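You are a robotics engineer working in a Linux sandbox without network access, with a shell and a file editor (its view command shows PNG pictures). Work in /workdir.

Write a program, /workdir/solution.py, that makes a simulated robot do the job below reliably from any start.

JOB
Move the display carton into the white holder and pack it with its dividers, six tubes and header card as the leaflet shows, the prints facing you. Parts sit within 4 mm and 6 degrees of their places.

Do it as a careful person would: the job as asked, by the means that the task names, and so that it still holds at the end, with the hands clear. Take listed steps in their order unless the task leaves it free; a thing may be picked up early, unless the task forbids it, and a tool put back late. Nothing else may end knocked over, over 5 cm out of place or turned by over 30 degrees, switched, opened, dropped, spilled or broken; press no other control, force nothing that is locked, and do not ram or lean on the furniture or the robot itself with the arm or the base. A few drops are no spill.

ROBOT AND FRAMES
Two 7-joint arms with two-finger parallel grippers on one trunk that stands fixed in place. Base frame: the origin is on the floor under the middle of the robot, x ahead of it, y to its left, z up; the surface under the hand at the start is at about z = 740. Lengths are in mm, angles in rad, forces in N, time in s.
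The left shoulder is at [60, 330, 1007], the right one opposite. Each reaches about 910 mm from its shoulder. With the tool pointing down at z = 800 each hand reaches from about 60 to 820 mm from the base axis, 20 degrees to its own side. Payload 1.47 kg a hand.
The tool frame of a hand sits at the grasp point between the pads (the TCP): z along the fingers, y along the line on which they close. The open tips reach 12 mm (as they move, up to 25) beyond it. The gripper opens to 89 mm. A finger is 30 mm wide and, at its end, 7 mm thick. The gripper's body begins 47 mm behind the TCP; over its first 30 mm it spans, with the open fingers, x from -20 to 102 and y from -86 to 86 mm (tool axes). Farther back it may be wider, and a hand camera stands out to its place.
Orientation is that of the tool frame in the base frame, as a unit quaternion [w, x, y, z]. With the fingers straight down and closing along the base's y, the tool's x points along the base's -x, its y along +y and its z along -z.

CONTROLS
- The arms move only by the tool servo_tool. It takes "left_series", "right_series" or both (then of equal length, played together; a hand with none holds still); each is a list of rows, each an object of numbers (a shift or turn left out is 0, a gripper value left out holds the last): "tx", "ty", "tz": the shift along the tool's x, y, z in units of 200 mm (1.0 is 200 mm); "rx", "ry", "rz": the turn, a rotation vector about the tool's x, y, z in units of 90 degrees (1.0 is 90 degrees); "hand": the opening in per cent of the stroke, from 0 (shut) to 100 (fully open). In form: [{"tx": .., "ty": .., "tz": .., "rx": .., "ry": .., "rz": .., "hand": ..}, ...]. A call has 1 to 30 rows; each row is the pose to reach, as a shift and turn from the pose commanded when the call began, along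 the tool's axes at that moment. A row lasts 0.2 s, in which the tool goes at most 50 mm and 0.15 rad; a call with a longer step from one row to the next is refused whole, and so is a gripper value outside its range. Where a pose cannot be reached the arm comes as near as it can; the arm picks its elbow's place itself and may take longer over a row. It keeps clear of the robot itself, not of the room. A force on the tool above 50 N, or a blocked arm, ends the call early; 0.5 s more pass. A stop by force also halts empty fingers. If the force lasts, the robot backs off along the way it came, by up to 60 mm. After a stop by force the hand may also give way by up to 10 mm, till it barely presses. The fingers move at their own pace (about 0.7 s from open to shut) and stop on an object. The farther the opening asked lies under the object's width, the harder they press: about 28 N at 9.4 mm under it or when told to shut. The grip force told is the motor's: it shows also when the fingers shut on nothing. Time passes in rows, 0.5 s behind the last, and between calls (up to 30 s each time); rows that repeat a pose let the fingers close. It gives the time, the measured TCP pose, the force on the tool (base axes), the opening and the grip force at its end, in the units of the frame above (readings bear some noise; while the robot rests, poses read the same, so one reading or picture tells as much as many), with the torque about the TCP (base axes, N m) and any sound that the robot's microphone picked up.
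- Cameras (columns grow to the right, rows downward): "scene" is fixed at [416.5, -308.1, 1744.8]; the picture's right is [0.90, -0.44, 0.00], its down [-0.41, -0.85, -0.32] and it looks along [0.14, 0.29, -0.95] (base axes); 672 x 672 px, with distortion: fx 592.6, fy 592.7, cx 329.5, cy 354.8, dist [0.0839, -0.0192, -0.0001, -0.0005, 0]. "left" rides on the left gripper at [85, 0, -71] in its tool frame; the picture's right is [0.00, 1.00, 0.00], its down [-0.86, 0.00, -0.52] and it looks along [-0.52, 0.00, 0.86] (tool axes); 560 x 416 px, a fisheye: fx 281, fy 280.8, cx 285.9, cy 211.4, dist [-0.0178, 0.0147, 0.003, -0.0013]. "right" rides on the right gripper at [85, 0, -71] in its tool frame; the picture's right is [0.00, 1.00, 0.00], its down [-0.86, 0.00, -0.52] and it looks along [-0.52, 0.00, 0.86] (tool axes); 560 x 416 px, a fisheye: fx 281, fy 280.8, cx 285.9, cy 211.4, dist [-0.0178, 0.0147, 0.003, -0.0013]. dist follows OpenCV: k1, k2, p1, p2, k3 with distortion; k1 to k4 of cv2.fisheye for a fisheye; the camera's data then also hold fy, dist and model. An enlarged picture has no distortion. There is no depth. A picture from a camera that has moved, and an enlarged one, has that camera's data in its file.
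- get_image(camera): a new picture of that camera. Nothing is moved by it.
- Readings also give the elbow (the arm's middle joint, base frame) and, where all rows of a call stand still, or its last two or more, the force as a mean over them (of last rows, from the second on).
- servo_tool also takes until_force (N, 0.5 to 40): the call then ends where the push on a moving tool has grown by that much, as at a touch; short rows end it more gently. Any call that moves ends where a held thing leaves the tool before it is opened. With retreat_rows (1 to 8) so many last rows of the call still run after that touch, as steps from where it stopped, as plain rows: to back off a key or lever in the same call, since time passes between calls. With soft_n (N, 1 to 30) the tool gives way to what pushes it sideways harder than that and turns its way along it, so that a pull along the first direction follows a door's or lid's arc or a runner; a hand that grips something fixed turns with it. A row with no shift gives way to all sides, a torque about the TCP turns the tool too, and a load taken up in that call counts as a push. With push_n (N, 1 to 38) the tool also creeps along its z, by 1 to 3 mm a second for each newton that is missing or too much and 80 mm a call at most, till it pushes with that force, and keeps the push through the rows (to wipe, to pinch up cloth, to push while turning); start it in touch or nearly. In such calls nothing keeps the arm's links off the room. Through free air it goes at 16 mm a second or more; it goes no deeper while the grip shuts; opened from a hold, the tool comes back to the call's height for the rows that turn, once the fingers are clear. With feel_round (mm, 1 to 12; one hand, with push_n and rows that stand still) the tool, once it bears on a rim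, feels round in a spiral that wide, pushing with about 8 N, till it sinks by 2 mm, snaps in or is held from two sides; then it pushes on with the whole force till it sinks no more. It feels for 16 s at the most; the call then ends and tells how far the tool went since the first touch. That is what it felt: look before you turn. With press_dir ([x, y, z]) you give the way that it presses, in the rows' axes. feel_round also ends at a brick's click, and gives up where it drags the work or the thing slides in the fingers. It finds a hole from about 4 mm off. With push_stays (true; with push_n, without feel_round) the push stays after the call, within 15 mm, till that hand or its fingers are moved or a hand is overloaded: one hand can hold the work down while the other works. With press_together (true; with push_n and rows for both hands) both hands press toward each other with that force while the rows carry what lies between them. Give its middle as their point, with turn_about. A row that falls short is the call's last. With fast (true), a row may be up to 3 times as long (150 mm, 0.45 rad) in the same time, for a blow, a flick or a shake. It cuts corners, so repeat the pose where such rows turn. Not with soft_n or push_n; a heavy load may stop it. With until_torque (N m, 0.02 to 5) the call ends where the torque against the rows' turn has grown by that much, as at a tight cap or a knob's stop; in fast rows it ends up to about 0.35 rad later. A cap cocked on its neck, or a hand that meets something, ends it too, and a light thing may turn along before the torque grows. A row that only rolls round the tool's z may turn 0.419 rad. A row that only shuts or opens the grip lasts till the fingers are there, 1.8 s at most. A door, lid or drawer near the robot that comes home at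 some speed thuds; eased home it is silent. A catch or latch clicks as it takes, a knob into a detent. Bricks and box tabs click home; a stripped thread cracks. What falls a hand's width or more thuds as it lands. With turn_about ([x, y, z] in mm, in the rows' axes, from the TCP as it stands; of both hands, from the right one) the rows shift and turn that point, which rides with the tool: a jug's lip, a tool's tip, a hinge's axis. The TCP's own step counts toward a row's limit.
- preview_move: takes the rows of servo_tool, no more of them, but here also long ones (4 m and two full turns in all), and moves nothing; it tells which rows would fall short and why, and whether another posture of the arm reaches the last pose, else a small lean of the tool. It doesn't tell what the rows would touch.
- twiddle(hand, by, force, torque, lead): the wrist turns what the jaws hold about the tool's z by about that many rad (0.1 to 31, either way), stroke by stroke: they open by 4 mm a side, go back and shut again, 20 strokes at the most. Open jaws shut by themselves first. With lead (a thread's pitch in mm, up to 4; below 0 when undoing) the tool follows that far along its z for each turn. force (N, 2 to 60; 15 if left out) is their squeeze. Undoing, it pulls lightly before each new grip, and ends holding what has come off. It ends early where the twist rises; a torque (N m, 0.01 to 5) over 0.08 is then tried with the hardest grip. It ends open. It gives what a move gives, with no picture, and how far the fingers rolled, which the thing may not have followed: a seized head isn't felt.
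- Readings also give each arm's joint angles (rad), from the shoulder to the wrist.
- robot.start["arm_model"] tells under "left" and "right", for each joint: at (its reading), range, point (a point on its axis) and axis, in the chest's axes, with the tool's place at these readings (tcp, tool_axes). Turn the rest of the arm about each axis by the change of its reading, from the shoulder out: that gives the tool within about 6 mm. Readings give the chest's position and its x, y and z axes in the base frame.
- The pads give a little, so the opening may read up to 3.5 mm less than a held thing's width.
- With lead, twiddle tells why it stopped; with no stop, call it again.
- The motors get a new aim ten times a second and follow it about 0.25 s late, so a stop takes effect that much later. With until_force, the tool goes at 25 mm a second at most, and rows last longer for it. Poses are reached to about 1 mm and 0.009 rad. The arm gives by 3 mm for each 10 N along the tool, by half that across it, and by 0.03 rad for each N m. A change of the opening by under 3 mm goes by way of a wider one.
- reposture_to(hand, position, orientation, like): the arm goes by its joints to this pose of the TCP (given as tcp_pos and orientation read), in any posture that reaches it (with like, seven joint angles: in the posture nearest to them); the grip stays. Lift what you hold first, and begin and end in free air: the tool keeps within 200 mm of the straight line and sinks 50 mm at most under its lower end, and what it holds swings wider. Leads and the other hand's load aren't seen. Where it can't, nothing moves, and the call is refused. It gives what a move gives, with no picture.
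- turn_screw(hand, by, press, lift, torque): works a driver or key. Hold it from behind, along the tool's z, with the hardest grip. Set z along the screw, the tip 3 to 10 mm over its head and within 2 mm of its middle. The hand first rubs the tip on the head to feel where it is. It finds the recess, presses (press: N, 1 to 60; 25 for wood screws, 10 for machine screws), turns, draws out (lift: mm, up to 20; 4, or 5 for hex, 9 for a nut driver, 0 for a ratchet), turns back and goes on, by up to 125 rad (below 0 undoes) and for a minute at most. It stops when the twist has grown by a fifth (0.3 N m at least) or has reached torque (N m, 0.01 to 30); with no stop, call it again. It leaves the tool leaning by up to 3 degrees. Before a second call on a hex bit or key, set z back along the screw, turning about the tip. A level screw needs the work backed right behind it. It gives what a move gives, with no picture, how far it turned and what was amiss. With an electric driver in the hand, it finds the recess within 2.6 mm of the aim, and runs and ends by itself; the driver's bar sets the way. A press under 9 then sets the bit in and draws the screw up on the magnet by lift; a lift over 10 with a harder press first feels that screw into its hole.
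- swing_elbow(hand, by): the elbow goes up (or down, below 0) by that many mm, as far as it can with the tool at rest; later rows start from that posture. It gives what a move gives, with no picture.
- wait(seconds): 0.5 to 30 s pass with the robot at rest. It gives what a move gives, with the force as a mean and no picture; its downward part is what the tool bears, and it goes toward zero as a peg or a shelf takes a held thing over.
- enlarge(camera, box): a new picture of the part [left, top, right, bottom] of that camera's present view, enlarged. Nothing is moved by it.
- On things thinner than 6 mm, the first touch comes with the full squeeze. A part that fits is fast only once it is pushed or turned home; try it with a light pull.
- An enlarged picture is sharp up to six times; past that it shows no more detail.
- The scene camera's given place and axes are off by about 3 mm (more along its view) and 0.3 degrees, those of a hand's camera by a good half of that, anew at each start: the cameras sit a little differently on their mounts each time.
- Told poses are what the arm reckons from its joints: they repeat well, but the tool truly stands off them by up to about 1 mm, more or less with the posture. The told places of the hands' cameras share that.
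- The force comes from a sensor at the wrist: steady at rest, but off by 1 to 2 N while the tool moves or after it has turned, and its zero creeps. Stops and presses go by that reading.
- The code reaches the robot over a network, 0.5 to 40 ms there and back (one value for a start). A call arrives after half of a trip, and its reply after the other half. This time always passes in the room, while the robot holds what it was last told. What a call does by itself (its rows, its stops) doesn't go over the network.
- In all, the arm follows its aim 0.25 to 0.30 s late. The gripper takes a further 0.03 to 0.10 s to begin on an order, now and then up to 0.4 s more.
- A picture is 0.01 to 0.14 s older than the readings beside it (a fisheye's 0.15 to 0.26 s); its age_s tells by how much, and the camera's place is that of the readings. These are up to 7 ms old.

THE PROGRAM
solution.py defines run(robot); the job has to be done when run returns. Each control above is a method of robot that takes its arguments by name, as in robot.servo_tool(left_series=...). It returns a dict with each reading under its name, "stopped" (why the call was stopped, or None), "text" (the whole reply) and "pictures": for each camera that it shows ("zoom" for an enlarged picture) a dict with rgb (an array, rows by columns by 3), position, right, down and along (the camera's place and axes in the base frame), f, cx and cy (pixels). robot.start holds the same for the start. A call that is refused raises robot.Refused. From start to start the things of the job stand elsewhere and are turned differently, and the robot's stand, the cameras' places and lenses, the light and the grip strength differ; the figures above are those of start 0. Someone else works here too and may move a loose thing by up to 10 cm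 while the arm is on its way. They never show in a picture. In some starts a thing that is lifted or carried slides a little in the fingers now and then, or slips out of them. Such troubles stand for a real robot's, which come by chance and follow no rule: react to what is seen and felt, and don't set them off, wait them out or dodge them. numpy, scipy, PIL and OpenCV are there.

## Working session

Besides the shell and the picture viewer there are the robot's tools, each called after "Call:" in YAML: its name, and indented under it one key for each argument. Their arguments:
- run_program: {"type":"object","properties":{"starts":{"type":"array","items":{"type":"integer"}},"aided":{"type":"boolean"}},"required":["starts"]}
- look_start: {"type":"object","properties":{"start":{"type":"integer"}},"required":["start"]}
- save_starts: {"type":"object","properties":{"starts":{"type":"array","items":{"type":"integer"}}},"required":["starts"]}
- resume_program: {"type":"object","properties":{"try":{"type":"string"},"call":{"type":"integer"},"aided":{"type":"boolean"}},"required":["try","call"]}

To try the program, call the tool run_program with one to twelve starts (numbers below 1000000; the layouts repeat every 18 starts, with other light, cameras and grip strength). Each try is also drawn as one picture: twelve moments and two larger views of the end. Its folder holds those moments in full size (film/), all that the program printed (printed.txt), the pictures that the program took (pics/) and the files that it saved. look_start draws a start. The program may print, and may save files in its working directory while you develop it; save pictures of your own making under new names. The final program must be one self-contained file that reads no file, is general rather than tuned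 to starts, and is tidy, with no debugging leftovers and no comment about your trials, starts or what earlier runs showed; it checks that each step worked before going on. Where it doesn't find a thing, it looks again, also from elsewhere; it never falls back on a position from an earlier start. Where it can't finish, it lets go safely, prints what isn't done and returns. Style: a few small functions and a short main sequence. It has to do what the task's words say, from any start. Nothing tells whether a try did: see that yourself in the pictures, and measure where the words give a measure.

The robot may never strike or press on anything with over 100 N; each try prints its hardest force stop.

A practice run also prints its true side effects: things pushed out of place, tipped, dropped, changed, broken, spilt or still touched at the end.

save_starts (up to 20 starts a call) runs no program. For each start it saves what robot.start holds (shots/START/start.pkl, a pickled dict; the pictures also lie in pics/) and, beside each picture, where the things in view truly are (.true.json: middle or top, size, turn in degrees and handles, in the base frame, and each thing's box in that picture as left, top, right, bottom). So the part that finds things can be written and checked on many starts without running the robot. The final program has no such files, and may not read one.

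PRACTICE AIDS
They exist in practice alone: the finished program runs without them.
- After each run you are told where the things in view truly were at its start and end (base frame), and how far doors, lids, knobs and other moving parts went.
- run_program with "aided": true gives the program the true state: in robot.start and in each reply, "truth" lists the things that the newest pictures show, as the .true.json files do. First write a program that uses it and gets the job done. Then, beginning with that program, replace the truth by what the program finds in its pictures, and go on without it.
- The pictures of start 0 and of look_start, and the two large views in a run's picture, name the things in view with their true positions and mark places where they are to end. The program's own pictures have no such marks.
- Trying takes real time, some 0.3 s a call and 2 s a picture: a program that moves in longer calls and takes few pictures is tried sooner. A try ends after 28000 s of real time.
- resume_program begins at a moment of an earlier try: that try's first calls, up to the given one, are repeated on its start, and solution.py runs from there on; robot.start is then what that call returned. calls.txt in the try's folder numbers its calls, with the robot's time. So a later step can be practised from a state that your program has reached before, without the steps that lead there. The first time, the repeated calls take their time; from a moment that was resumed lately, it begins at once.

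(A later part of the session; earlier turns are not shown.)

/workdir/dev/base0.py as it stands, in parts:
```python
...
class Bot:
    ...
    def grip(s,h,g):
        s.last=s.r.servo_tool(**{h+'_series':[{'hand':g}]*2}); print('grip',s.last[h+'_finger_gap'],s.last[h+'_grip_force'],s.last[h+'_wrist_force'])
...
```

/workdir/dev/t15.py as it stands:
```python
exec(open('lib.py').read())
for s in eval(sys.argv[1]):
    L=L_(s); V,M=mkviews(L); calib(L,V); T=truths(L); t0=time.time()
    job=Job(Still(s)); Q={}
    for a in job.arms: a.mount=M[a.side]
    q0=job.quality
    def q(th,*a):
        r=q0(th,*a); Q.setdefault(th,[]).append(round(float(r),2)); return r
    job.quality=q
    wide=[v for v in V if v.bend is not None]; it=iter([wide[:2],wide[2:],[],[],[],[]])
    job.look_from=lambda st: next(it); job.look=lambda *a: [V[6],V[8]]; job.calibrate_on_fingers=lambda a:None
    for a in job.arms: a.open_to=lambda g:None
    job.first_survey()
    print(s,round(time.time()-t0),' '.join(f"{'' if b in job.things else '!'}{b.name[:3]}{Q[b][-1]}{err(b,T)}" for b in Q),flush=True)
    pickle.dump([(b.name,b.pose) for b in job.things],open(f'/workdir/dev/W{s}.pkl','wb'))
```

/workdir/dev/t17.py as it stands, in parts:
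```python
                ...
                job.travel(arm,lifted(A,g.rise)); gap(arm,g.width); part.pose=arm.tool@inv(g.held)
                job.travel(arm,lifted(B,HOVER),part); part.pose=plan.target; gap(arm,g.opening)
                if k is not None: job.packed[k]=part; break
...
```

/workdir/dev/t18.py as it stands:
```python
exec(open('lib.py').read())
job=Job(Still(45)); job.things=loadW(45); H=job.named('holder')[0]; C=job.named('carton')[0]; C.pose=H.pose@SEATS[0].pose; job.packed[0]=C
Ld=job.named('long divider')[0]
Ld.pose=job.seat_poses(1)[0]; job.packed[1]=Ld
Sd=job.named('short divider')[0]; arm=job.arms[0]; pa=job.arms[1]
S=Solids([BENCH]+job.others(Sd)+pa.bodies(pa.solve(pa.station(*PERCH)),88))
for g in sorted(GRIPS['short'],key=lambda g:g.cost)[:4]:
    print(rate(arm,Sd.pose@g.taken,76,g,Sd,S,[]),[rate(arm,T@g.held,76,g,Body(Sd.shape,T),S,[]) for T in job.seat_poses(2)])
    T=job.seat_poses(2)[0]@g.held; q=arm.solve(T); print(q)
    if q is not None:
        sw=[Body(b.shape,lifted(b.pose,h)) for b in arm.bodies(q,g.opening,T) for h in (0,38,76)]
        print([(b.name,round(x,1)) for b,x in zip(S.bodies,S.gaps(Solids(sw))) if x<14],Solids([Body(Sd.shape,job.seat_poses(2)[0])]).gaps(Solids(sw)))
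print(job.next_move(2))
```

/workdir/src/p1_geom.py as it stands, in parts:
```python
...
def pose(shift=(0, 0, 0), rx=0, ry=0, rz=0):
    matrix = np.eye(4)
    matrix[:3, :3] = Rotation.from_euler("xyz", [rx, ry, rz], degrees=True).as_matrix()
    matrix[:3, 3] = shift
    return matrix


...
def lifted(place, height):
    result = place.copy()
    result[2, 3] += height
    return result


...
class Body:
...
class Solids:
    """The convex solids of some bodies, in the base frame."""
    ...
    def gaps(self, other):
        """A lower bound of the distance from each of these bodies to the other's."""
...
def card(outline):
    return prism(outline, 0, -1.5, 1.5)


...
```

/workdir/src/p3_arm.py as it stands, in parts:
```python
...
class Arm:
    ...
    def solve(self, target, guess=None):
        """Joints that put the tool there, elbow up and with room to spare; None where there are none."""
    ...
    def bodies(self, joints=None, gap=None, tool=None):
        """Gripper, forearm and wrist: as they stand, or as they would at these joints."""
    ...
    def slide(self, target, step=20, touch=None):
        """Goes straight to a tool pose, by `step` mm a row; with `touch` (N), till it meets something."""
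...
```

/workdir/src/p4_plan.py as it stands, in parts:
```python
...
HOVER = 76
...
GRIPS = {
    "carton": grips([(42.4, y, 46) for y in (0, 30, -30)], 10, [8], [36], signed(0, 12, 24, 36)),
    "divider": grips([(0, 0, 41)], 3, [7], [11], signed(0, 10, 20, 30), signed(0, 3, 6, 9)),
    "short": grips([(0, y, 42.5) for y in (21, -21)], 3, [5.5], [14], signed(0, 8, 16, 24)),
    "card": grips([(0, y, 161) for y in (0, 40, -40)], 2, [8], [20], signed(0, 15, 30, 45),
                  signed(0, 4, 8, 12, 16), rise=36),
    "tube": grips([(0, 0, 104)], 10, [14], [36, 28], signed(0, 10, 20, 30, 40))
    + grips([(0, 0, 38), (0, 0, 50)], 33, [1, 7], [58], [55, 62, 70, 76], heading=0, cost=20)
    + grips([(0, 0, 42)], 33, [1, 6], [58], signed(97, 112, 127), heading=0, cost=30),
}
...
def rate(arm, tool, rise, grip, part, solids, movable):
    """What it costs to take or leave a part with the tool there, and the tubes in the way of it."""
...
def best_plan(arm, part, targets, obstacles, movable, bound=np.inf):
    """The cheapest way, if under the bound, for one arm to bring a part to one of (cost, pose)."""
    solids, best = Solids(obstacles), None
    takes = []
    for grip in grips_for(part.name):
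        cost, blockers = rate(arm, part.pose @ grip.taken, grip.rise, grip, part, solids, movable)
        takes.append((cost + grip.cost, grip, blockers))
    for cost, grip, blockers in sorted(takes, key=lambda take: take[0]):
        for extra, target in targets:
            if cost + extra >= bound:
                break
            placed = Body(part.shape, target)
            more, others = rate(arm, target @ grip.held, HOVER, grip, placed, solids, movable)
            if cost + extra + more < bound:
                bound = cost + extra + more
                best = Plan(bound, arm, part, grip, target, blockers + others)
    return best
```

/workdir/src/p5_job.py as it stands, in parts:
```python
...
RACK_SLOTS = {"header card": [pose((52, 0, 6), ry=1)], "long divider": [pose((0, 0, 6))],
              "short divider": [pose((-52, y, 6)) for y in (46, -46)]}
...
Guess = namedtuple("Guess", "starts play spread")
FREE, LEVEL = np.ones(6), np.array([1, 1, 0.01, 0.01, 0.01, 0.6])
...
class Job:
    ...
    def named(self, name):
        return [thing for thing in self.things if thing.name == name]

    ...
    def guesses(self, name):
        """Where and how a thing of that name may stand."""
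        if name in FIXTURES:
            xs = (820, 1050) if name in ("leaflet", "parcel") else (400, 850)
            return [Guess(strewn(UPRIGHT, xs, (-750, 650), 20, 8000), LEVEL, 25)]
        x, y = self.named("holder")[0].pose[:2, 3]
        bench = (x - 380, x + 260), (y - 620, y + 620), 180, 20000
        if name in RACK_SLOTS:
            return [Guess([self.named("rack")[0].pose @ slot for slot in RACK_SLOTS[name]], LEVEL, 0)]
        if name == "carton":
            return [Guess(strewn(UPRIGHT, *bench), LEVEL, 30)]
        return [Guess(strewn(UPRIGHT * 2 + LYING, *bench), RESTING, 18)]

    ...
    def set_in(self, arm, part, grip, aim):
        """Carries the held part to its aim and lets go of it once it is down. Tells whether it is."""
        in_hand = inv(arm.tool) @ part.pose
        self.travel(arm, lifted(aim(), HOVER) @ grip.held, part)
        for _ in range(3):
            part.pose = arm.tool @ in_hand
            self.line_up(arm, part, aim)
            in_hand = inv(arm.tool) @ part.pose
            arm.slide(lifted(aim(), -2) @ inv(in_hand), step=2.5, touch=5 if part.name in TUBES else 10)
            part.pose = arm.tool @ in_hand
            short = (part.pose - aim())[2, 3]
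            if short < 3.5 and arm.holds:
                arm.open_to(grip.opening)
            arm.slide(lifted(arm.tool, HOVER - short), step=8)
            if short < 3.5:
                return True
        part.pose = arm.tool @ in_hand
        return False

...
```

```bash
cd /workdir/dev; export OMP_NUM_THREADS=1 OPENBLAS_NUM_THREADS=1; (timeout 560 python t17.py "range(36,45)" > a.txt 2>&1 &) ; timeout 560 python t17.py "range(45,54)" > b.txt 2>&1; sleep 25; cat a.txt b.txt
```

```text
36 33 R:cre>up(-26,1/0) R:car(-13,11/12) L:lon(114,13/10) R:sho(93,8/8) L:sho(99,16/16) R:cre(-39,0/0) R:gre(-35,11/10) R:pin(-37,1/0) R:cre(-31,0/0) R:gre(-24,10/10) R:pin>up(63,9/70) R:pin(-30,0/0) MISHAP no clear way
37 7 R:cre>up(-24,0/0) R:car(-18,0/1) L:lon(100,9/1) MISHAP no way to get at the short divider
38 24 R:pin>up(-27,2/0) R:car(-20,1/0) L:lon(111,13/10) R:sho(93,8/8) L:sho(99,16/16) R:cre(-38,0/0) R:gre(-37,1/0) R:pin(-38,0/0) R:cre(-30,4/0) R:gre(-29,2/0) R:pin(-20,10/10) L:hea(37,30/30)
39 21 R:car(-19,0/0) L:lon(99,9/0) L:sho(91,0/0) L:sho(94,8/8) L:cre(-38,10/10) R:gre(-38,1/0) R:pin(-37,0/0) L:cre(-31,1/0) R:gre(-30,1/0) R:pin(-26,10/10) L:hea(27,30/30)
40 4 R:car(-18,0/0) L:lon(100,9/0) MISHAP no way to get at the short divider
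41 25 L:gre>up(-21,0/0) L:car(-18,0/0) L:lon(102,9/0) L:sho(91,0/0) L:sho(91,0/0) L:cre(-39,1/0) L:gre(-38,0/0) L:pin(-38,1/0) R:cre(-27,11/10) R:gre(-31,1/0) R:pin(-25,10/10) L:hea(16,3/0)
42 33 L:gre>up(-25,1/0) L:car(-19,1/0) L:lon(100,10/0) L:sho(91,1/0) L:sho(91,1/0) R:cre(-38,10/10) L:gre(-38,0/0) R:pin(-38,1/0) R:cre(-30,0/0) R:gre(-25,10/10) R:pin>lie(70,13/15) R:pin>up(57,28/70) R:pin(-31,0/0) MISHAP no clear way
43 37 R:pin>up(-27,1/0) R:car(-19,0/0) L:lon(98,8/0) L:sho(91,1/0) L:sho(91,1/0) R:cre(-39,0/0) R:gre>lie(140,29/29) L:gre>up(65,28/70) R:gre(-36,0/0) R:pin(-38,0/0) R:cre>lie(70,14/15) R:cre>up(62,28/70) R:cre(-32,0/0) MISHAP no clear way
45 28 L:car(-19,0/0) L:lon(100,9/0) L:sho(91,0/0) L:sho(91,0/0) R:cre(-38,10/10) R:gre(-36,1/0) R:pin(-37,1/0) R:cre(-2,21/20) R:gre(-24,10/10) R:pin(-29,0/0) L:hea(16,15/15)
46 10 R:pin>up(-27,1/0) R:gre>up(-17,0/0) R:car(-21,1/1) L:lon(99,9/1) MISHAP no way to get at the short divider
47 3 L:car(-12,11/12) L:lon(103,9/0) MISHAP no way to get at the short divider
48 30 R:gre>up(-27,1/0) R:cre>up(-22,0/0) R:gre>up(-16,0/0) R:car(-20,0/0) L:lon(111,13/10) R:sho(92,8/8) L:sho(99,16/16) R:cre(-39,0/0) R:gre(-38,0/0) R:pin(-38,0/0) R:cre(-20,10/10) R:gre(-30,0/0) R:pin(-28,0/0) L:hea(40,30/30)
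49 8 R:pin>up(-27,3/0) R:cre>up(-24,1/0) R:car(-14,12/12) L:lon(112,13/10) MISHAP no way to get at the short divider
50 18 R:pin>up(-25,10/10) L:car(-9,12/12) L:lon(103,9/0) L:sho(91,0/0) L:sho(91,0/0) R:cre(-26,21/20) R:gre(-31,9/10) R:pin(-36,10/10) L:cre(38,40/40) R:gre>up(105,4/76) MISHAP no clear way
51 21 R:gre>up(81,13/76) L:car(-9,12/12) L:lon(103,9/0) L:sho(91,0/0) L:sho(91,0/0) R:cre(-20,30/30) R:gre(-34,10/10) R:pin(-33,1/0) L:cre>up(107,22/76) L:cre(-31,0/0) MISHAP no clear way
52 22 R:gre>up(-22,2/0) L:car(-7,13/12) L:lon(105,9/1) L:sho(91,0/1) L:sho(94,8/7) R:cre(-39,1/1) R:gre(-38,0/1) R:pin(-36,2/1) L:cre(-32,0/1) R:gre(-26,11/10) R:pin(-26,10/10) L:hea(29,30/30)
53 29 R:pin>up(-28,1/0) R:gre>up(-16,0/0) R:car(-20,0/0) L:lon(103,9/0) L:sho(91,1/0) L:sho(94,8/8) R:cre(-39,2/0) R:gre(-38,0/0) R:pin(-38,1/0) R:cre(-15,11/10) R:gre(30,19/20) R:pin(-30,0/0) L:hea(31,30/30)
```

```bash
cd /workdir; python - <<'E'
p='/workdir/src/p4_plan.py'; s=open(p).read()
s=s.replace("[55, 62, 70, 76], heading=0, cost=20)","[55, 62, 70, 76], heading=0,\n            rise=105, cost=20)")
s=s.replace("more, others = rate(arm, target @ grip.held, HOVER, grip, placed, solids, movable)","more, others = rate(arm, target @ grip.held, max(HOVER, grip.rise), grip, placed, solids,\n                                movable)")
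open(p,'w').write(s)
p='/workdir/src/p5_job.py'; s=open(p).read()
s=s.replace("arm.slide(lifted(arm.tool, HOVER - short), step=8)","arm.slide(lifted(arm.tool, max(HOVER, grip.rise) - short), step=8)")
open(p,'w').write(s)
E
cd dev; sed -i 's/part.pose=plan.target; gap(arm,g.opening)/part.pose=plan.target; gap(arm,g.opening); put(arm,lifted(B,max(HOVER,g.rise)))/' t17.py; sed -i 's/45/40/g; s/^print(job.next_move(2))//' t18.py; cat >> t18.py <<'E'
print(Sd.pose, Ld.pose)
for g in sorted(GRIPS['short'],key=lambda g:g.cost)[:2]:
    T=Sd.pose@g.taken; q=arm.solve(T); sw=[Body(b.shape,lifted(b.pose,h)) for b in arm.bodies(q,g.opening,T) for h in (0,38,76)]
    print([(b.name,round(x,1)) for b,x in zip(S.bodies,S.gaps(Solids(sw))) if x<14],Solids([Sd]).gaps(Solids(sw)))
E
python t18.py
```

```text
(inf, []) [(np.float64(86.9338268380356), []), (np.float64(82.93002558983756), [])]
[ 0.6   0.72  0.    1.47  0.    0.94 -2.55]
[('carton', np.float64(3.5)), ('long divider', np.float64(4.5))] [5.5]
(inf, []) [(np.float64(82.99939690939847), []), (np.float64(87.00321958739782), [])]
[0.6  0.72 0.   1.47 0.   0.95 0.59]
[('carton', np.float64(3.5)), ('long divider', np.float64(4.5))] [5.5]
(inf, []) [(np.float64(87.00321958739785), []), (np.float64(82.99939690939883), [])]
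[ 0.56  0.86  0.    1.24  0.    1.05 -2.59]
[('carton', np.float64(3.5)), ('long divider', np.float64(4.5))] [5.5]
(inf, []) [(np.float64(82.93002558983758), []), (np.float64(86.93382683803515), [])]
[0.56 0.86 0.   1.23 0.   1.05 0.55]
[('carton', np.float64(3.5)), ('long divider', np.float64(4.5))] [5.5]
[[  1.    -0.     0.   649.42]
 [  0.     1.     0.   173.44]
 [ -0.    -0.     1.   746.6 ]
 [  0.     0.     0.     1.  ]] [[  1.     0.01  -0.   604.63]
 [ -0.01   1.     0.   -49.8 ]
 [  0.    -0.     1.   749.26]
 [  0.     0.     0.     1.  ]]
[('short divider', np.float64(4.5))] [5.5]
[('short divider', np.float64(4.5))] [5.5]
```

```bash
cd /workdir; python - <<'E'
p='/workdir/src/p5_job.py'; s=open(p).read()
s=s.replace('''            return [Guess([self.named("rack")[0].pose @ slot for slot in RACK_SLOTS[name]], LEVEL, 0)]
''','''            slots = [self.named("rack")[0].pose @ slot for slot in RACK_SLOTS[name]]
            return [Guess([slot], LEVEL, 0) for slot in slots
                    if all(norm((slot - card.pose)[:3, 3]) > 40 for card in self.named(name))]
''')
open(p,'w').write(s)
E
cd dev; export OMP_NUM_THREADS=1 OPENBLAS_NUM_THREADS=1; (timeout 570 python t15.py "range(36,45)" > a.txt 2>&1 &) ; timeout 570 python t15.py "range(45,54)" > b.txt 2>&1; sleep 5; cat a.txt b.txt | sed 's/par[^ ]* //g; s/tra[^ ]* //; s/lea[^ ]* //; s/hol[^ ]* //; s/rac[^ ]* //'
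```

```text
T(most recent call last):
  File "/workdir/dev/t15.py", line 13, in <module>
    job.first_survey()
    ~~~~~~~~~~~~~~~~^^
  File "/workdir/src/p5_job.py", line 162, in first_survey
    self.find_all(views)
    ~~~~~~~~~~~~~^^^^^^^
  File "/workdir/src/p5_job.py", line 148, in find_all
    if self.take_stock(views, names):
       ~~~~~~~~~~~~~~~^^^^^^^^^^^^^^
  File "/workdir/src/p5_job.py", line 133, in take_stock
    found = self.locate(thing, views, self.guesses(name), decoys)
  File "/workdir/src/p5_job.py", line 99, in locate
    search(thing, starts, spread * play, views, [*self.others(thing), *decoys])
    ~~~~~~^^^^^^^^^^^^^^^^^^^^^^^^^^^^^^^^^^^^^^^^^^^^^^^^^^^^^^^^^^^^^^^^^^^^^
  File "/workdir/src/p2_vision.py", line 217, in search
    cells = np.round(carried(best, body.pivot)[:, 0] / (spread[0] * share))
                     ~~~~~~~^^^^^^^^^^^^^^^^^^
  File "/workdir/src/p1_geom.py", line 55, in carried
    return points @ np.swapaxes(poses[..., :3, :3], -1, -2) + poses[..., None, :3, 3]
           ~~~~~~~~~~~~~~~~~~~~~~~~~~~~~~~~~~~~~~~~~~~~~~~~~^~~~~~~~~~~~~~~~~~~~~~~~~
numpy._core._exceptions._ArrayMemoryError: Unable to allocate 8.94 GiB for an array with shape (20000, 20000, 3) and data type float64
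T(most recent call last):
  File "/workdir/dev/t15.py", line 13, in <module>
    job.first_survey()
    ~~~~~~~~~~~~~~~~^^
  File "/workdir/src/p5_job.py", line 162, in first_survey
    self.find_all(views)
    ~~~~~~~~~~~~~^^^^^^^
  File "/workdir/src/p5_job.py", line 148, in find_all
    if self.take_stock(views, names):
       ~~~~~~~~~~~~~~~^^^^^^^^^^^^^^
  File "/workdir/src/p5_job.py", line 133, in take_stock
    found = self.locate(thing, views, self.guesses(name), decoys)
  File "/workdir/src/p5_job.py", line 99, in locate
    search(thing, starts, spread * play, views, [*self.others(thing), *decoys])
    ~~~~~~^^^^^^^^^^^^^^^^^^^^^^^^^^^^^^^^^^^^^^^^^^^^^^^^^^^^^^^^^^^^^^^^^^^^^
  File "/workdir/src/p2_vision.py", line 217, in search
    cells = np.round(carried(best, body.pivot)[:, 0] / (spread[0] * share))
                     ~~~~~~~^^^^^^^^^^^^^^^^^^
  File "/workdir/src/p1_geom.py", line 55, in carried
    return points @ np.swapaxes(poses[..., :3, :3], -1, -2) + poses[..., None, :3, 3]
           ~~~~~~~~~~~~~~~~~~~~~~~~~~~~~~~~~~~~~~~~~~~~~~~~~^~~~~~~~~~~~~~~~~~~~~~~~~
numpy._core._exceptions._ArrayMemoryError: Unable to allocate 8.94 GiB for an array with shape (20000, 20000, 3) and data type float64
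```

```bash
cd /workdir/dev; export OMP_NUM_THREADS=1 OPENBLAS_NUM_THREADS=1; (timeout 560 python t17.py "range(36,45)" > a.txt 2>&1 &) ; timeout 560 python t17.py "range(45,54)" > b.txt 2>&1; sleep 25; cat a.txt b.txt
```

```text
36 44 R:cre>up(-26,1/0) R:car(-13,11/12) L:lon(114,13/10) R:sho(93,8/8) L:sho(99,16/16) R:cre(-39,0/0) R:gre(-35,11/10) R:pin(-37,1/0) R:cre(-31,0/0) R:gre(-24,10/10) R:pin>up(63,9/70) R:pin(-30,0/0) L:hea(37,30/30)
37 10 R:cre>up(-24,0/0) R:car(-18,0/1) L:lon(100,9/1) MISHAP no way to get at the short divider
38 32 R:pin>up(-27,2/0) R:car(-20,1/0) L:lon(111,13/10) R:sho(93,8/8) L:sho(99,16/16) R:cre(-38,0/0) R:gre(-37,1/0) R:pin(-38,0/0) R:cre(-30,4/0) R:gre(-29,2/0) R:pin(-20,10/10) L:hea(37,30/30)
39 22 R:car(-19,0/0) L:lon(99,9/0) L:sho(91,0/0) L:sho(94,8/8) L:cre(-38,10/10) R:gre(-38,1/0) R:pin(-37,0/0) L:cre(-31,1/0) R:gre(-30,1/0) R:pin(-26,10/10) L:hea(27,30/30)
40 4 R:car(-18,0/0) L:lon(100,9/0) MISHAP no way to get at the short divider
41 32 L:gre>up(-21,0/0) L:car(-18,0/0) L:lon(102,9/0) L:sho(91,0/0) L:sho(91,0/0) L:cre(-39,1/0) L:gre(-38,0/0) L:pin(-38,1/0) R:cre(-27,11/10) R:gre(-31,1/0) R:pin(-25,10/10) L:hea(16,3/0)
42 42 L:gre>up(-25,1/0) L:car(-19,1/0) L:lon(100,10/0) L:sho(91,1/0) L:sho(91,1/0) R:cre(-38,10/10) L:gre(-38,0/0) R:pin(-38,1/0) R:cre(-30,0/0) R:gre(-25,10/10) R:pin>lie(70,13/15) R:pin>up(57,28/70) R:pin(-31,0/0) L:hea(13,15/15)
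45 30 L:car(-19,0/0) L:lon(100,9/0) L:sho(91,0/0) L:sho(91,0/0) R:cre(-38,10/10) R:gre(-36,1/0) R:pin(-37,1/0) R:cre(-2,21/20) R:gre(-24,10/10) R:pin(-29,0/0) L:hea(16,15/15)
46 13 R:pin>up(-27,1/0) R:gre>up(-17,0/0) R:car(-21,1/1) L:lon(99,9/1) MISHAP no way to get at the short divider
47 4 L:car(-12,11/12) L:lon(103,9/0) MISHAP no way to get at the short divider
48 39 R:gre>up(-27,1/0) R:cre>up(-22,0/0) R:gre>up(-16,0/0) R:car(-20,0/0) L:lon(111,13/10) R:sho(92,8/8) L:sho(99,16/16) R:cre(-39,0/0) R:gre(-38,0/0) R:pin(-38,0/0) R:cre(-20,10/10) R:gre(-30,0/0) R:pin(-28,0/0) L:hea(40,30/30)
49 11 R:pin>up(-27,3/0) R:cre>up(-24,1/0) R:car(-14,12/12) L:lon(112,13/10) MISHAP no way to get at the short divider
50 18 R:pin>up(-25,10/10) L:car(-9,12/12) L:lon(103,9/0) L:sho(91,0/0) L:sho(91,0/0) R:cre(-26,21/20) R:gre(-31,9/10) R:pin(-36,10/10) L:cre(38,40/40) R:gre>up(105,4/76) MISHAP no clear way
51 34 R:gre>up(81,13/76) L:car(-9,12/12) L:lon(103,9/0) L:sho(91,0/0) L:sho(91,0/0) R:cre(-20,30/30) R:gre(-34,10/10) R:pin(-33,1/0) L:cre>up(107,22/76) L:cre(-31,0/0) R:gre(-31,1/0) R:pin>up(107,22/76) R:pin(-31,0/0) MISHAP no clear way
52 31 R:gre>up(-22,2/0) L:car(-7,13/12) L:lon(105,9/1) L:sho(91,0/1) L:sho(94,8/7) R:cre(-39,1/1) R:gre(-38,0/1) R:pin(-36,2/1) L:cre(-32,0/1) R:gre(-26,11/10) R:pin(-26,10/10) L:hea(29,30/30)
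53 39 R:pin>up(-28,1/0) R:gre>up(-16,0/0) R:car(-20,0/0) L:lon(103,9/0) L:sho(91,1/0) L:sho(94,8/8) R:cre(-39,2/0) R:gre(-38,0/0) R:pin(-38,1/0) R:cre(-15,11/10) R:gre(30,19/20) R:pin(-30,0/0) L:hea(31,30/30)
```

```bash
cd /workdir; ls; wc -l src/*; cat mk.sh; cat src/p1_geom.py
```

```text
dev
mk.sh
old
pics
runs
shots
solution.py
src
start0
  275 src/p1_geom.py
  223 src/p2_vision.py
  197 src/p3_arm.py
   81 src/p4_plan.py
  379 src/p5_job.py
 1155 total
#!/bin/bash
cd /workdir; if [ "$1" = final ]; then cat src/p*.py > solution.py; else cat src/p*.py dev/hook.py > solution.py; fi; python -c "import ast;ast.parse(open('/workdir/solution.py').read())" && wc -l solution.py
"""Packs the counter display: carton into the holder, then dividers, tubes and header card.

Every thing is a union of coloured convex solids. The two hand cameras find the things by
colour and measure them by their edges; the same solids serve to plan clear grips and ways.
Lengths are in mm, angles in degrees, joint angles in rad.
"""
from collections import namedtuple
from contextlib import suppress
from functools import cached_property, lru_cache
from itertools import accumulate, product

import cv2
import numpy as np
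from numpy.linalg import inv, norm
from scipy.spatial import ConvexHull
from scipy.spatial.transform import Rotation

BENCH_TOP = 740.0
LENS = np.array([85.0, 0, -71])
ANY, GREY, WHITE, BLACK, BROWN, CREAM, PINK, RED, MINT, GREEN, PAPER = range(11)
RANDOM = np.random.default_rng(0)


# ---------------------------------------------------------------- geometry

def pose(shift=(0, 0, 0), rx=0, ry=0, rz=0):
    matrix = np.eye(4)
    matrix[:3, :3] = Rotation.from_euler("xyz", [rx, ry, rz], degrees=True).as_matrix()
    matrix[:3, 3] = shift
    return matrix


def frame(position, axes):
    matrix = pose(position)
    matrix[:3, :3] = np.transpose(axes)
    return matrix


def lifted(place, height):
    result = place.copy()
    result[2, 3] += height
    return result


def nudged(poses, steps, pivot):
    """The poses shifted and turned about their own point `pivot` by steps of six numbers."""
    turns = Rotation.from_rotvec(np.radians(steps[..., 3:])).as_matrix() @ poses[..., :3, :3]
    result = np.array(np.broadcast_to(poses, turns.shape[:-2] + (4, 4)))
    result[..., :3, 3] += steps[..., :3] + (poses[..., :3, :3] - turns) @ pivot
    result[..., :3, :3] = turns
    return result


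def carried(poses, points):
    return points @ np.swapaxes(poses[..., :3, :3], -1, -2) + poses[..., None, :3, 3]


def turn_between(start, end):
    """The rotation vector (rad, base axes) that turns one pose into another."""
    return cv2.Rodrigues(end[:3, :3] @ start[:3, :3].T)[0].ravel()


def unit(vectors):
    return vectors / (norm(vectors, axis=-1, keepdims=True) + 1e-12)


def prism(outline, axis, low, high):
    return np.vstack([np.insert(np.array(outline, float), axis, end, 1) for end in (low, high)])


def circle(radius, corners=24):
    angles = np.arange(corners) * 2 * np.pi / corners
    return radius * np.c_[np.cos(angles), np.sin(angles)]


def box(xs, ys, zs):
    return np.array(list(product(xs, ys, zs)), float)


def both(points, axis=1):
    return [points, points * np.where(np.arange(3) == axis, -1, 1)]


class Shape:
    """Convex solids, given in groups of (colour, [corner points, ...])."""

    def __init__(self, *groups):
        self.colours = [colour for colour, solids in groups for _ in solids]
        self.hulls = [ConvexHull(points) for _, solids in groups for points in solids]
        self.corners = [hull.points[hull.vertices] for hull in self.hulls]
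        self.planes = [np.unique(hull.equations.round(6), axis=0) for hull in self.hulls]
        points = np.vstack(self.corners)
        self.middle = (points.min(0) + points.max(0)) / 2
        self.radius = norm(points - self.middle, axis=1).max()

    @cached_property
    def surface(self):
        """Evenly strewn points of the open surface, with their normals and colours."""
        triangles = np.vstack([hull.points[hull.simplices] for hull in self.hulls])
        normals = np.vstack([hull.equations[:, :3] for hull in self.hulls])
        colours = np.repeat(self.colours, [len(hull.simplices) for hull in self.hulls])
        areas = norm(np.cross(*np.diff(triangles, axis=1).swapaxes(0, 1)), axis=1)
        share, u, v = np.outer(1.220744085 ** -np.arange(1, 4), np.arange(8000) + 0.5) % 1
        pick = np.searchsorted(np.cumsum(areas), share * areas.sum())
        weights = np.c_[1 - np.sqrt(u), np.sqrt(u) * (1 - v), np.sqrt(u) * v]
        points = np.einsum("nk,nkc->nc", weights, triangles[pick])
        outside = np.c_[points + 0.05 * normals[pick], np.ones(len(pick))]
        free = np.all([(outside @ planes.T).max(1) > 0 for planes in self.planes], 0)
        return points[free], normals[pick[free]], colours[pick[free]]

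    @cached_property
    def edges(self):
        """Points along all edges, with the edges' directions."""
        points, directions = [], []
        for hull in (h for h, colour in zip(self.hulls, self.colours) if colour != ANY):
            for face, k in np.ndindex(hull.neighbors.shape):
                other = hull.neighbors[face, k]
                if other > face and not np.allclose(*hull.equations[[face, other]], atol=1e-4):
                    a, b = hull.points[np.delete(hull.simplices[face], k)]
                    count = int(norm(b - a) / min(2.5, self.radius / 40)) + 1
                    points.append(a + np.outer((np.arange(count) + 0.5) / count, b - a))
                    directions.append(np.tile(unit(b - a), (count, 1)))
        return np.vstack(points), np.vstack(directions)


class Body:
    def __init__(self, shape, place, name="robot"):
        self.shape, self.pose, self.name = shape, place, name
        self.pivot = shape.middle if shape else LENS

    @property
    def middle(self):
        return carried(self.pose, self.pivot)[0]


class Solids:
    """The convex solids of some bodies, in the base frame."""

    def __init__(self, bodies):
        self.bodies = bodies
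        self.firsts = np.cumsum([0] + [len(body.shape.colours) for body in bodies[:-1]])
        self.colours = np.array([c for body in bodies for c in body.shape.colours] + [GREY])
        self.corners = [carried(b.pose, points) for b in bodies for points in b.shape.corners]
        self.planes = [planes @ back for b in bodies for back in [inv(b.pose)]
                       for planes in b.shape.planes]

    def cast(self, origin, rays):
        """Range, normal and number of the solid that each ray meets first (-1: none)."""
        depth, normal = np.full(len(rays), 1e5), np.zeros((len(rays), 3))
        solid = np.full(len(rays), -1)
        for number, (corners, planes) in enumerate(zip(self.corners, self.planes)):
            sight = unit(corners - origin)
            axis = unit(sight.mean(0))
            cone = (sight @ axis).min()
            near = np.nonzero(rays @ axis >= (cone if cone > 0 else -1))[0]
            slope = rays[near] @ planes[:, :3].T + 1e-12
            ranges = -(planes[:, :3] @ origin + planes[:, 3]) / slope
            entries = np.where(slope < 0, ranges, -np.inf)
            entry, leave = entries.max(1), np.where(slope > 0, ranges, np.inf).min(1)
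            hit = (entry > 0) & (entry < np.minimum(leave, depth[near]))
            depth[near[hit]], solid[near[hit]] = entry[hit], number
            normal[near[hit]] = planes[entries[hit].argmax(1), :3]
        return depth, normal, solid

    @cached_property
    def packed(self):
        starts = [np.cumsum([0] + [len(a) for a in arrays[:-1]])
                  for arrays in (self.corners, self.planes)]
        return np.vstack(self.corners), np.vstack(self.planes), *starts

    def gaps(self, other):
        """A lower bound of the distance from each of these bodies to the other's."""
        def beyond(a, b):
            heights = a.packed[0] @ b.packed[1][:, :3].T
            lowest = np.minimum.reduceat(heights, a.packed[2], 0) + b.packed[1][:, 3]
            return np.maximum.reduceat(lowest, b.packed[3], 1)
        gaps = np.maximum(beyond(self, other), beyond(other, self).T)
        return np.minimum.reduceat(gaps.min(1), self.firsts)


# ---------------------------------------------------------------- the things
# Own frames: origin at the middle of the underside, x through the printed face, y along it.

def slice_of_tube(heights, share=1.0, coat=0.0):
    angles = np.radians([0, 14, 28, 42, 55, 72, 90])
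    angles = angles[np.sin(angles) <= share + 1e-3]
    rings = []
    for z, xs, ys in product(heights, (1, -1), (1, -1)):
        thick, wide = (np.interp(z, [16, 112], ends) for ends in ([14.7, 0.7], [14.7, 22]))
        rings += [(xs * (thick * np.cos(a) + coat), ys * wide * np.sin(a), z) for a in angles]
    return np.array(rings)


def tube_shape(body, label, cap):
    pieces = [slice_of_tube(z) for z in ((16, 39), (39, 72), (72, 102), (102, 112), (112, 118))]
    prints = [slice_of_tube(z, 0.82, 0.25) for z in ((39, 72), (72, 102))]
    return Shape((cap, [prism(circle(15), 2, 0, 16)]), (body, pieces), (label, prints))


def card(outline):
    return prism(outline, 0, -1.5, 1.5)


def holder_shape():
    def block(face):
        return [(face, 6), (face + 10, 6), (face + 10, 22.4), (face + 5, 22.4), (face, 14.9)]
    blocks = [b for half in both(prism(block(48.7), 1, 45, 71)) for b in both(half, 0)]
    return Shape((WHITE, [box((-80, 76), (-112, 112), (5.9, 6))]),
                 (BLACK, blocks + both(prism(block(82.3), 0, -28, 28))))


def rack_shape():
    bars = [box((x + 1.8 * side, x + 6.7 * side), (-79.6, 79.6), (6, top))
            for x, top in ((-52, 19.2), (0, 19.2), (52, 31.4)) for side in (1, -1)]
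    return Shape((GREY, [box((-77.5, 77.5), (-99.6, 99.6), (5.9, 6))]), (BLACK, bars))


def carton_shape():
    ends = [prism([(x, 0), (x, 56), (-2 + 6 * side, 56), (-2 + 2 * side, 49), (-2 + 2 * side, 0)],
                  1, 72, 78) for x, side in ((-47.3, -1), (47.3, 1))]
    ends.append(box((-47.3, 47.3), (78, 81), (0, 56)))
    walls = [box((-47.3, 47.3), (-81, 81), (0, 3)), box((-47.3, -41.5), (-72, 72), (0, 40)),
             box((44.3, 47.3), (-72, 72), (0, 66)),
             prism([(37.5, 0), (37.5, 56), (38.5, 56), (41.4, 51), (41.4, 0)], 1, -72, 72)]
    return Shape((BROWN, walls + [half for end in ends for half in both(end)]))


def header_shape():
    dots = [(colour, [prism(circle(14) + (y, 91), 0, -1.2, -1)])
            for colour, y in ((BROWN, 42), (GREEN, 0), (RED, -42))]
    return Shape((BROWN, [box((-0.8, 1), (-70, 70), (0, 170))]),
                 (CREAM, [box((-1, -0.8), (-70, 70), (0, 119.5))]), *dots)


SHAPES = {
    "leaflet": Shape((PAPER, [prism([(-97, 0), (-94, 0), (72, 265), (69, 265)], 1, -210, 210)])),
    "parcel": Shape((BROWN, [box((-85, 85), (-160, 160), (0, 70))])),
    "holder": holder_shape(),
    "tray": Shape((BLACK, [box((-79, 79), (-114, 114), (0, 6)),
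                           box((-65.5, 65.5), (-98, 98), (6, 20))])),
    "rack": rack_shape(),
    "carton": carton_shape(),
    "long divider": Shape((BROWN, [
        card([(-75, 0), (75, 0), (77, 4), (77, 23.5), (-77, 23.5), (-77, 4)]),
        card([(-22.5, 23.5), (22.5, 23.5), (22.5, 42), (19.5, 48), (-19.5, 48), (-22.5, 42)]),
        *both(card([(26.5, 23.5), (77, 23.5), (77, 48), (29.5, 48), (26.5, 42)]))])),
    "short divider": Shape((BROWN, [
        card([(-38.5, 24.5), (38.5, 24.5), (38.5, 48), (-38.5, 48)]),
        *both(card([(1.9, 0), (36.5, 0), (38.5, 4), (38.5, 24.5), (1.9, 24.5)]))])),
    "header card": header_shape(),
    "cream tube": tube_shape(CREAM, BROWN, BROWN),
    "green tube": tube_shape(MINT, GREEN, GREY),
    "pink tube": tube_shape(PINK, RED, WHITE),
}
BENCH = Body(Shape((GREY, [box((200, 1200), (-900, 900), (-30, 0))])),
             pose((0, 0, BENCH_TOP)), "bench")


def fingertip(gap):
    """How far the fingertips reach beyond the TCP."""
    return np.sqrt(55 ** 2 - (gap / 2 - 10) ** 2) - 31.5


@lru_cache(None)
def gripper_shape(gap):
    y, z = gap / 2, fingertip(gap)
    finger = [box((-14, 14), (y, y + 2), (z - 36.5, z - 0.5)),
              box((-15, 15), (y + 2, y + 7.6), (z - 38, z)),
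              box((-12, 12), (y + 6, y + 11.9), (z - 44, z - 14.7))]
    links = prism([(y + 3, z - 44), (y + 14, z - 36), (y + 24, z - 42), (52 + 0.45 * gap, z - 66),
                   (52 + 0.4 * gap, z - 84), (15, -50)], 0, -12, 12)
    palm = np.vstack([box((-26, 26), (-53, 53), [-47]), box((-39, 39), (-53, 53), [-190])])
    return Shape((BLACK, [half for part in finger for half in both(part)]),
                 (ANY, [*both(links), palm, box((-58, -26), (-18, 18), (-122, -85)),
                        box((26, 110), (-14, 14), (-112, -75))]))
```

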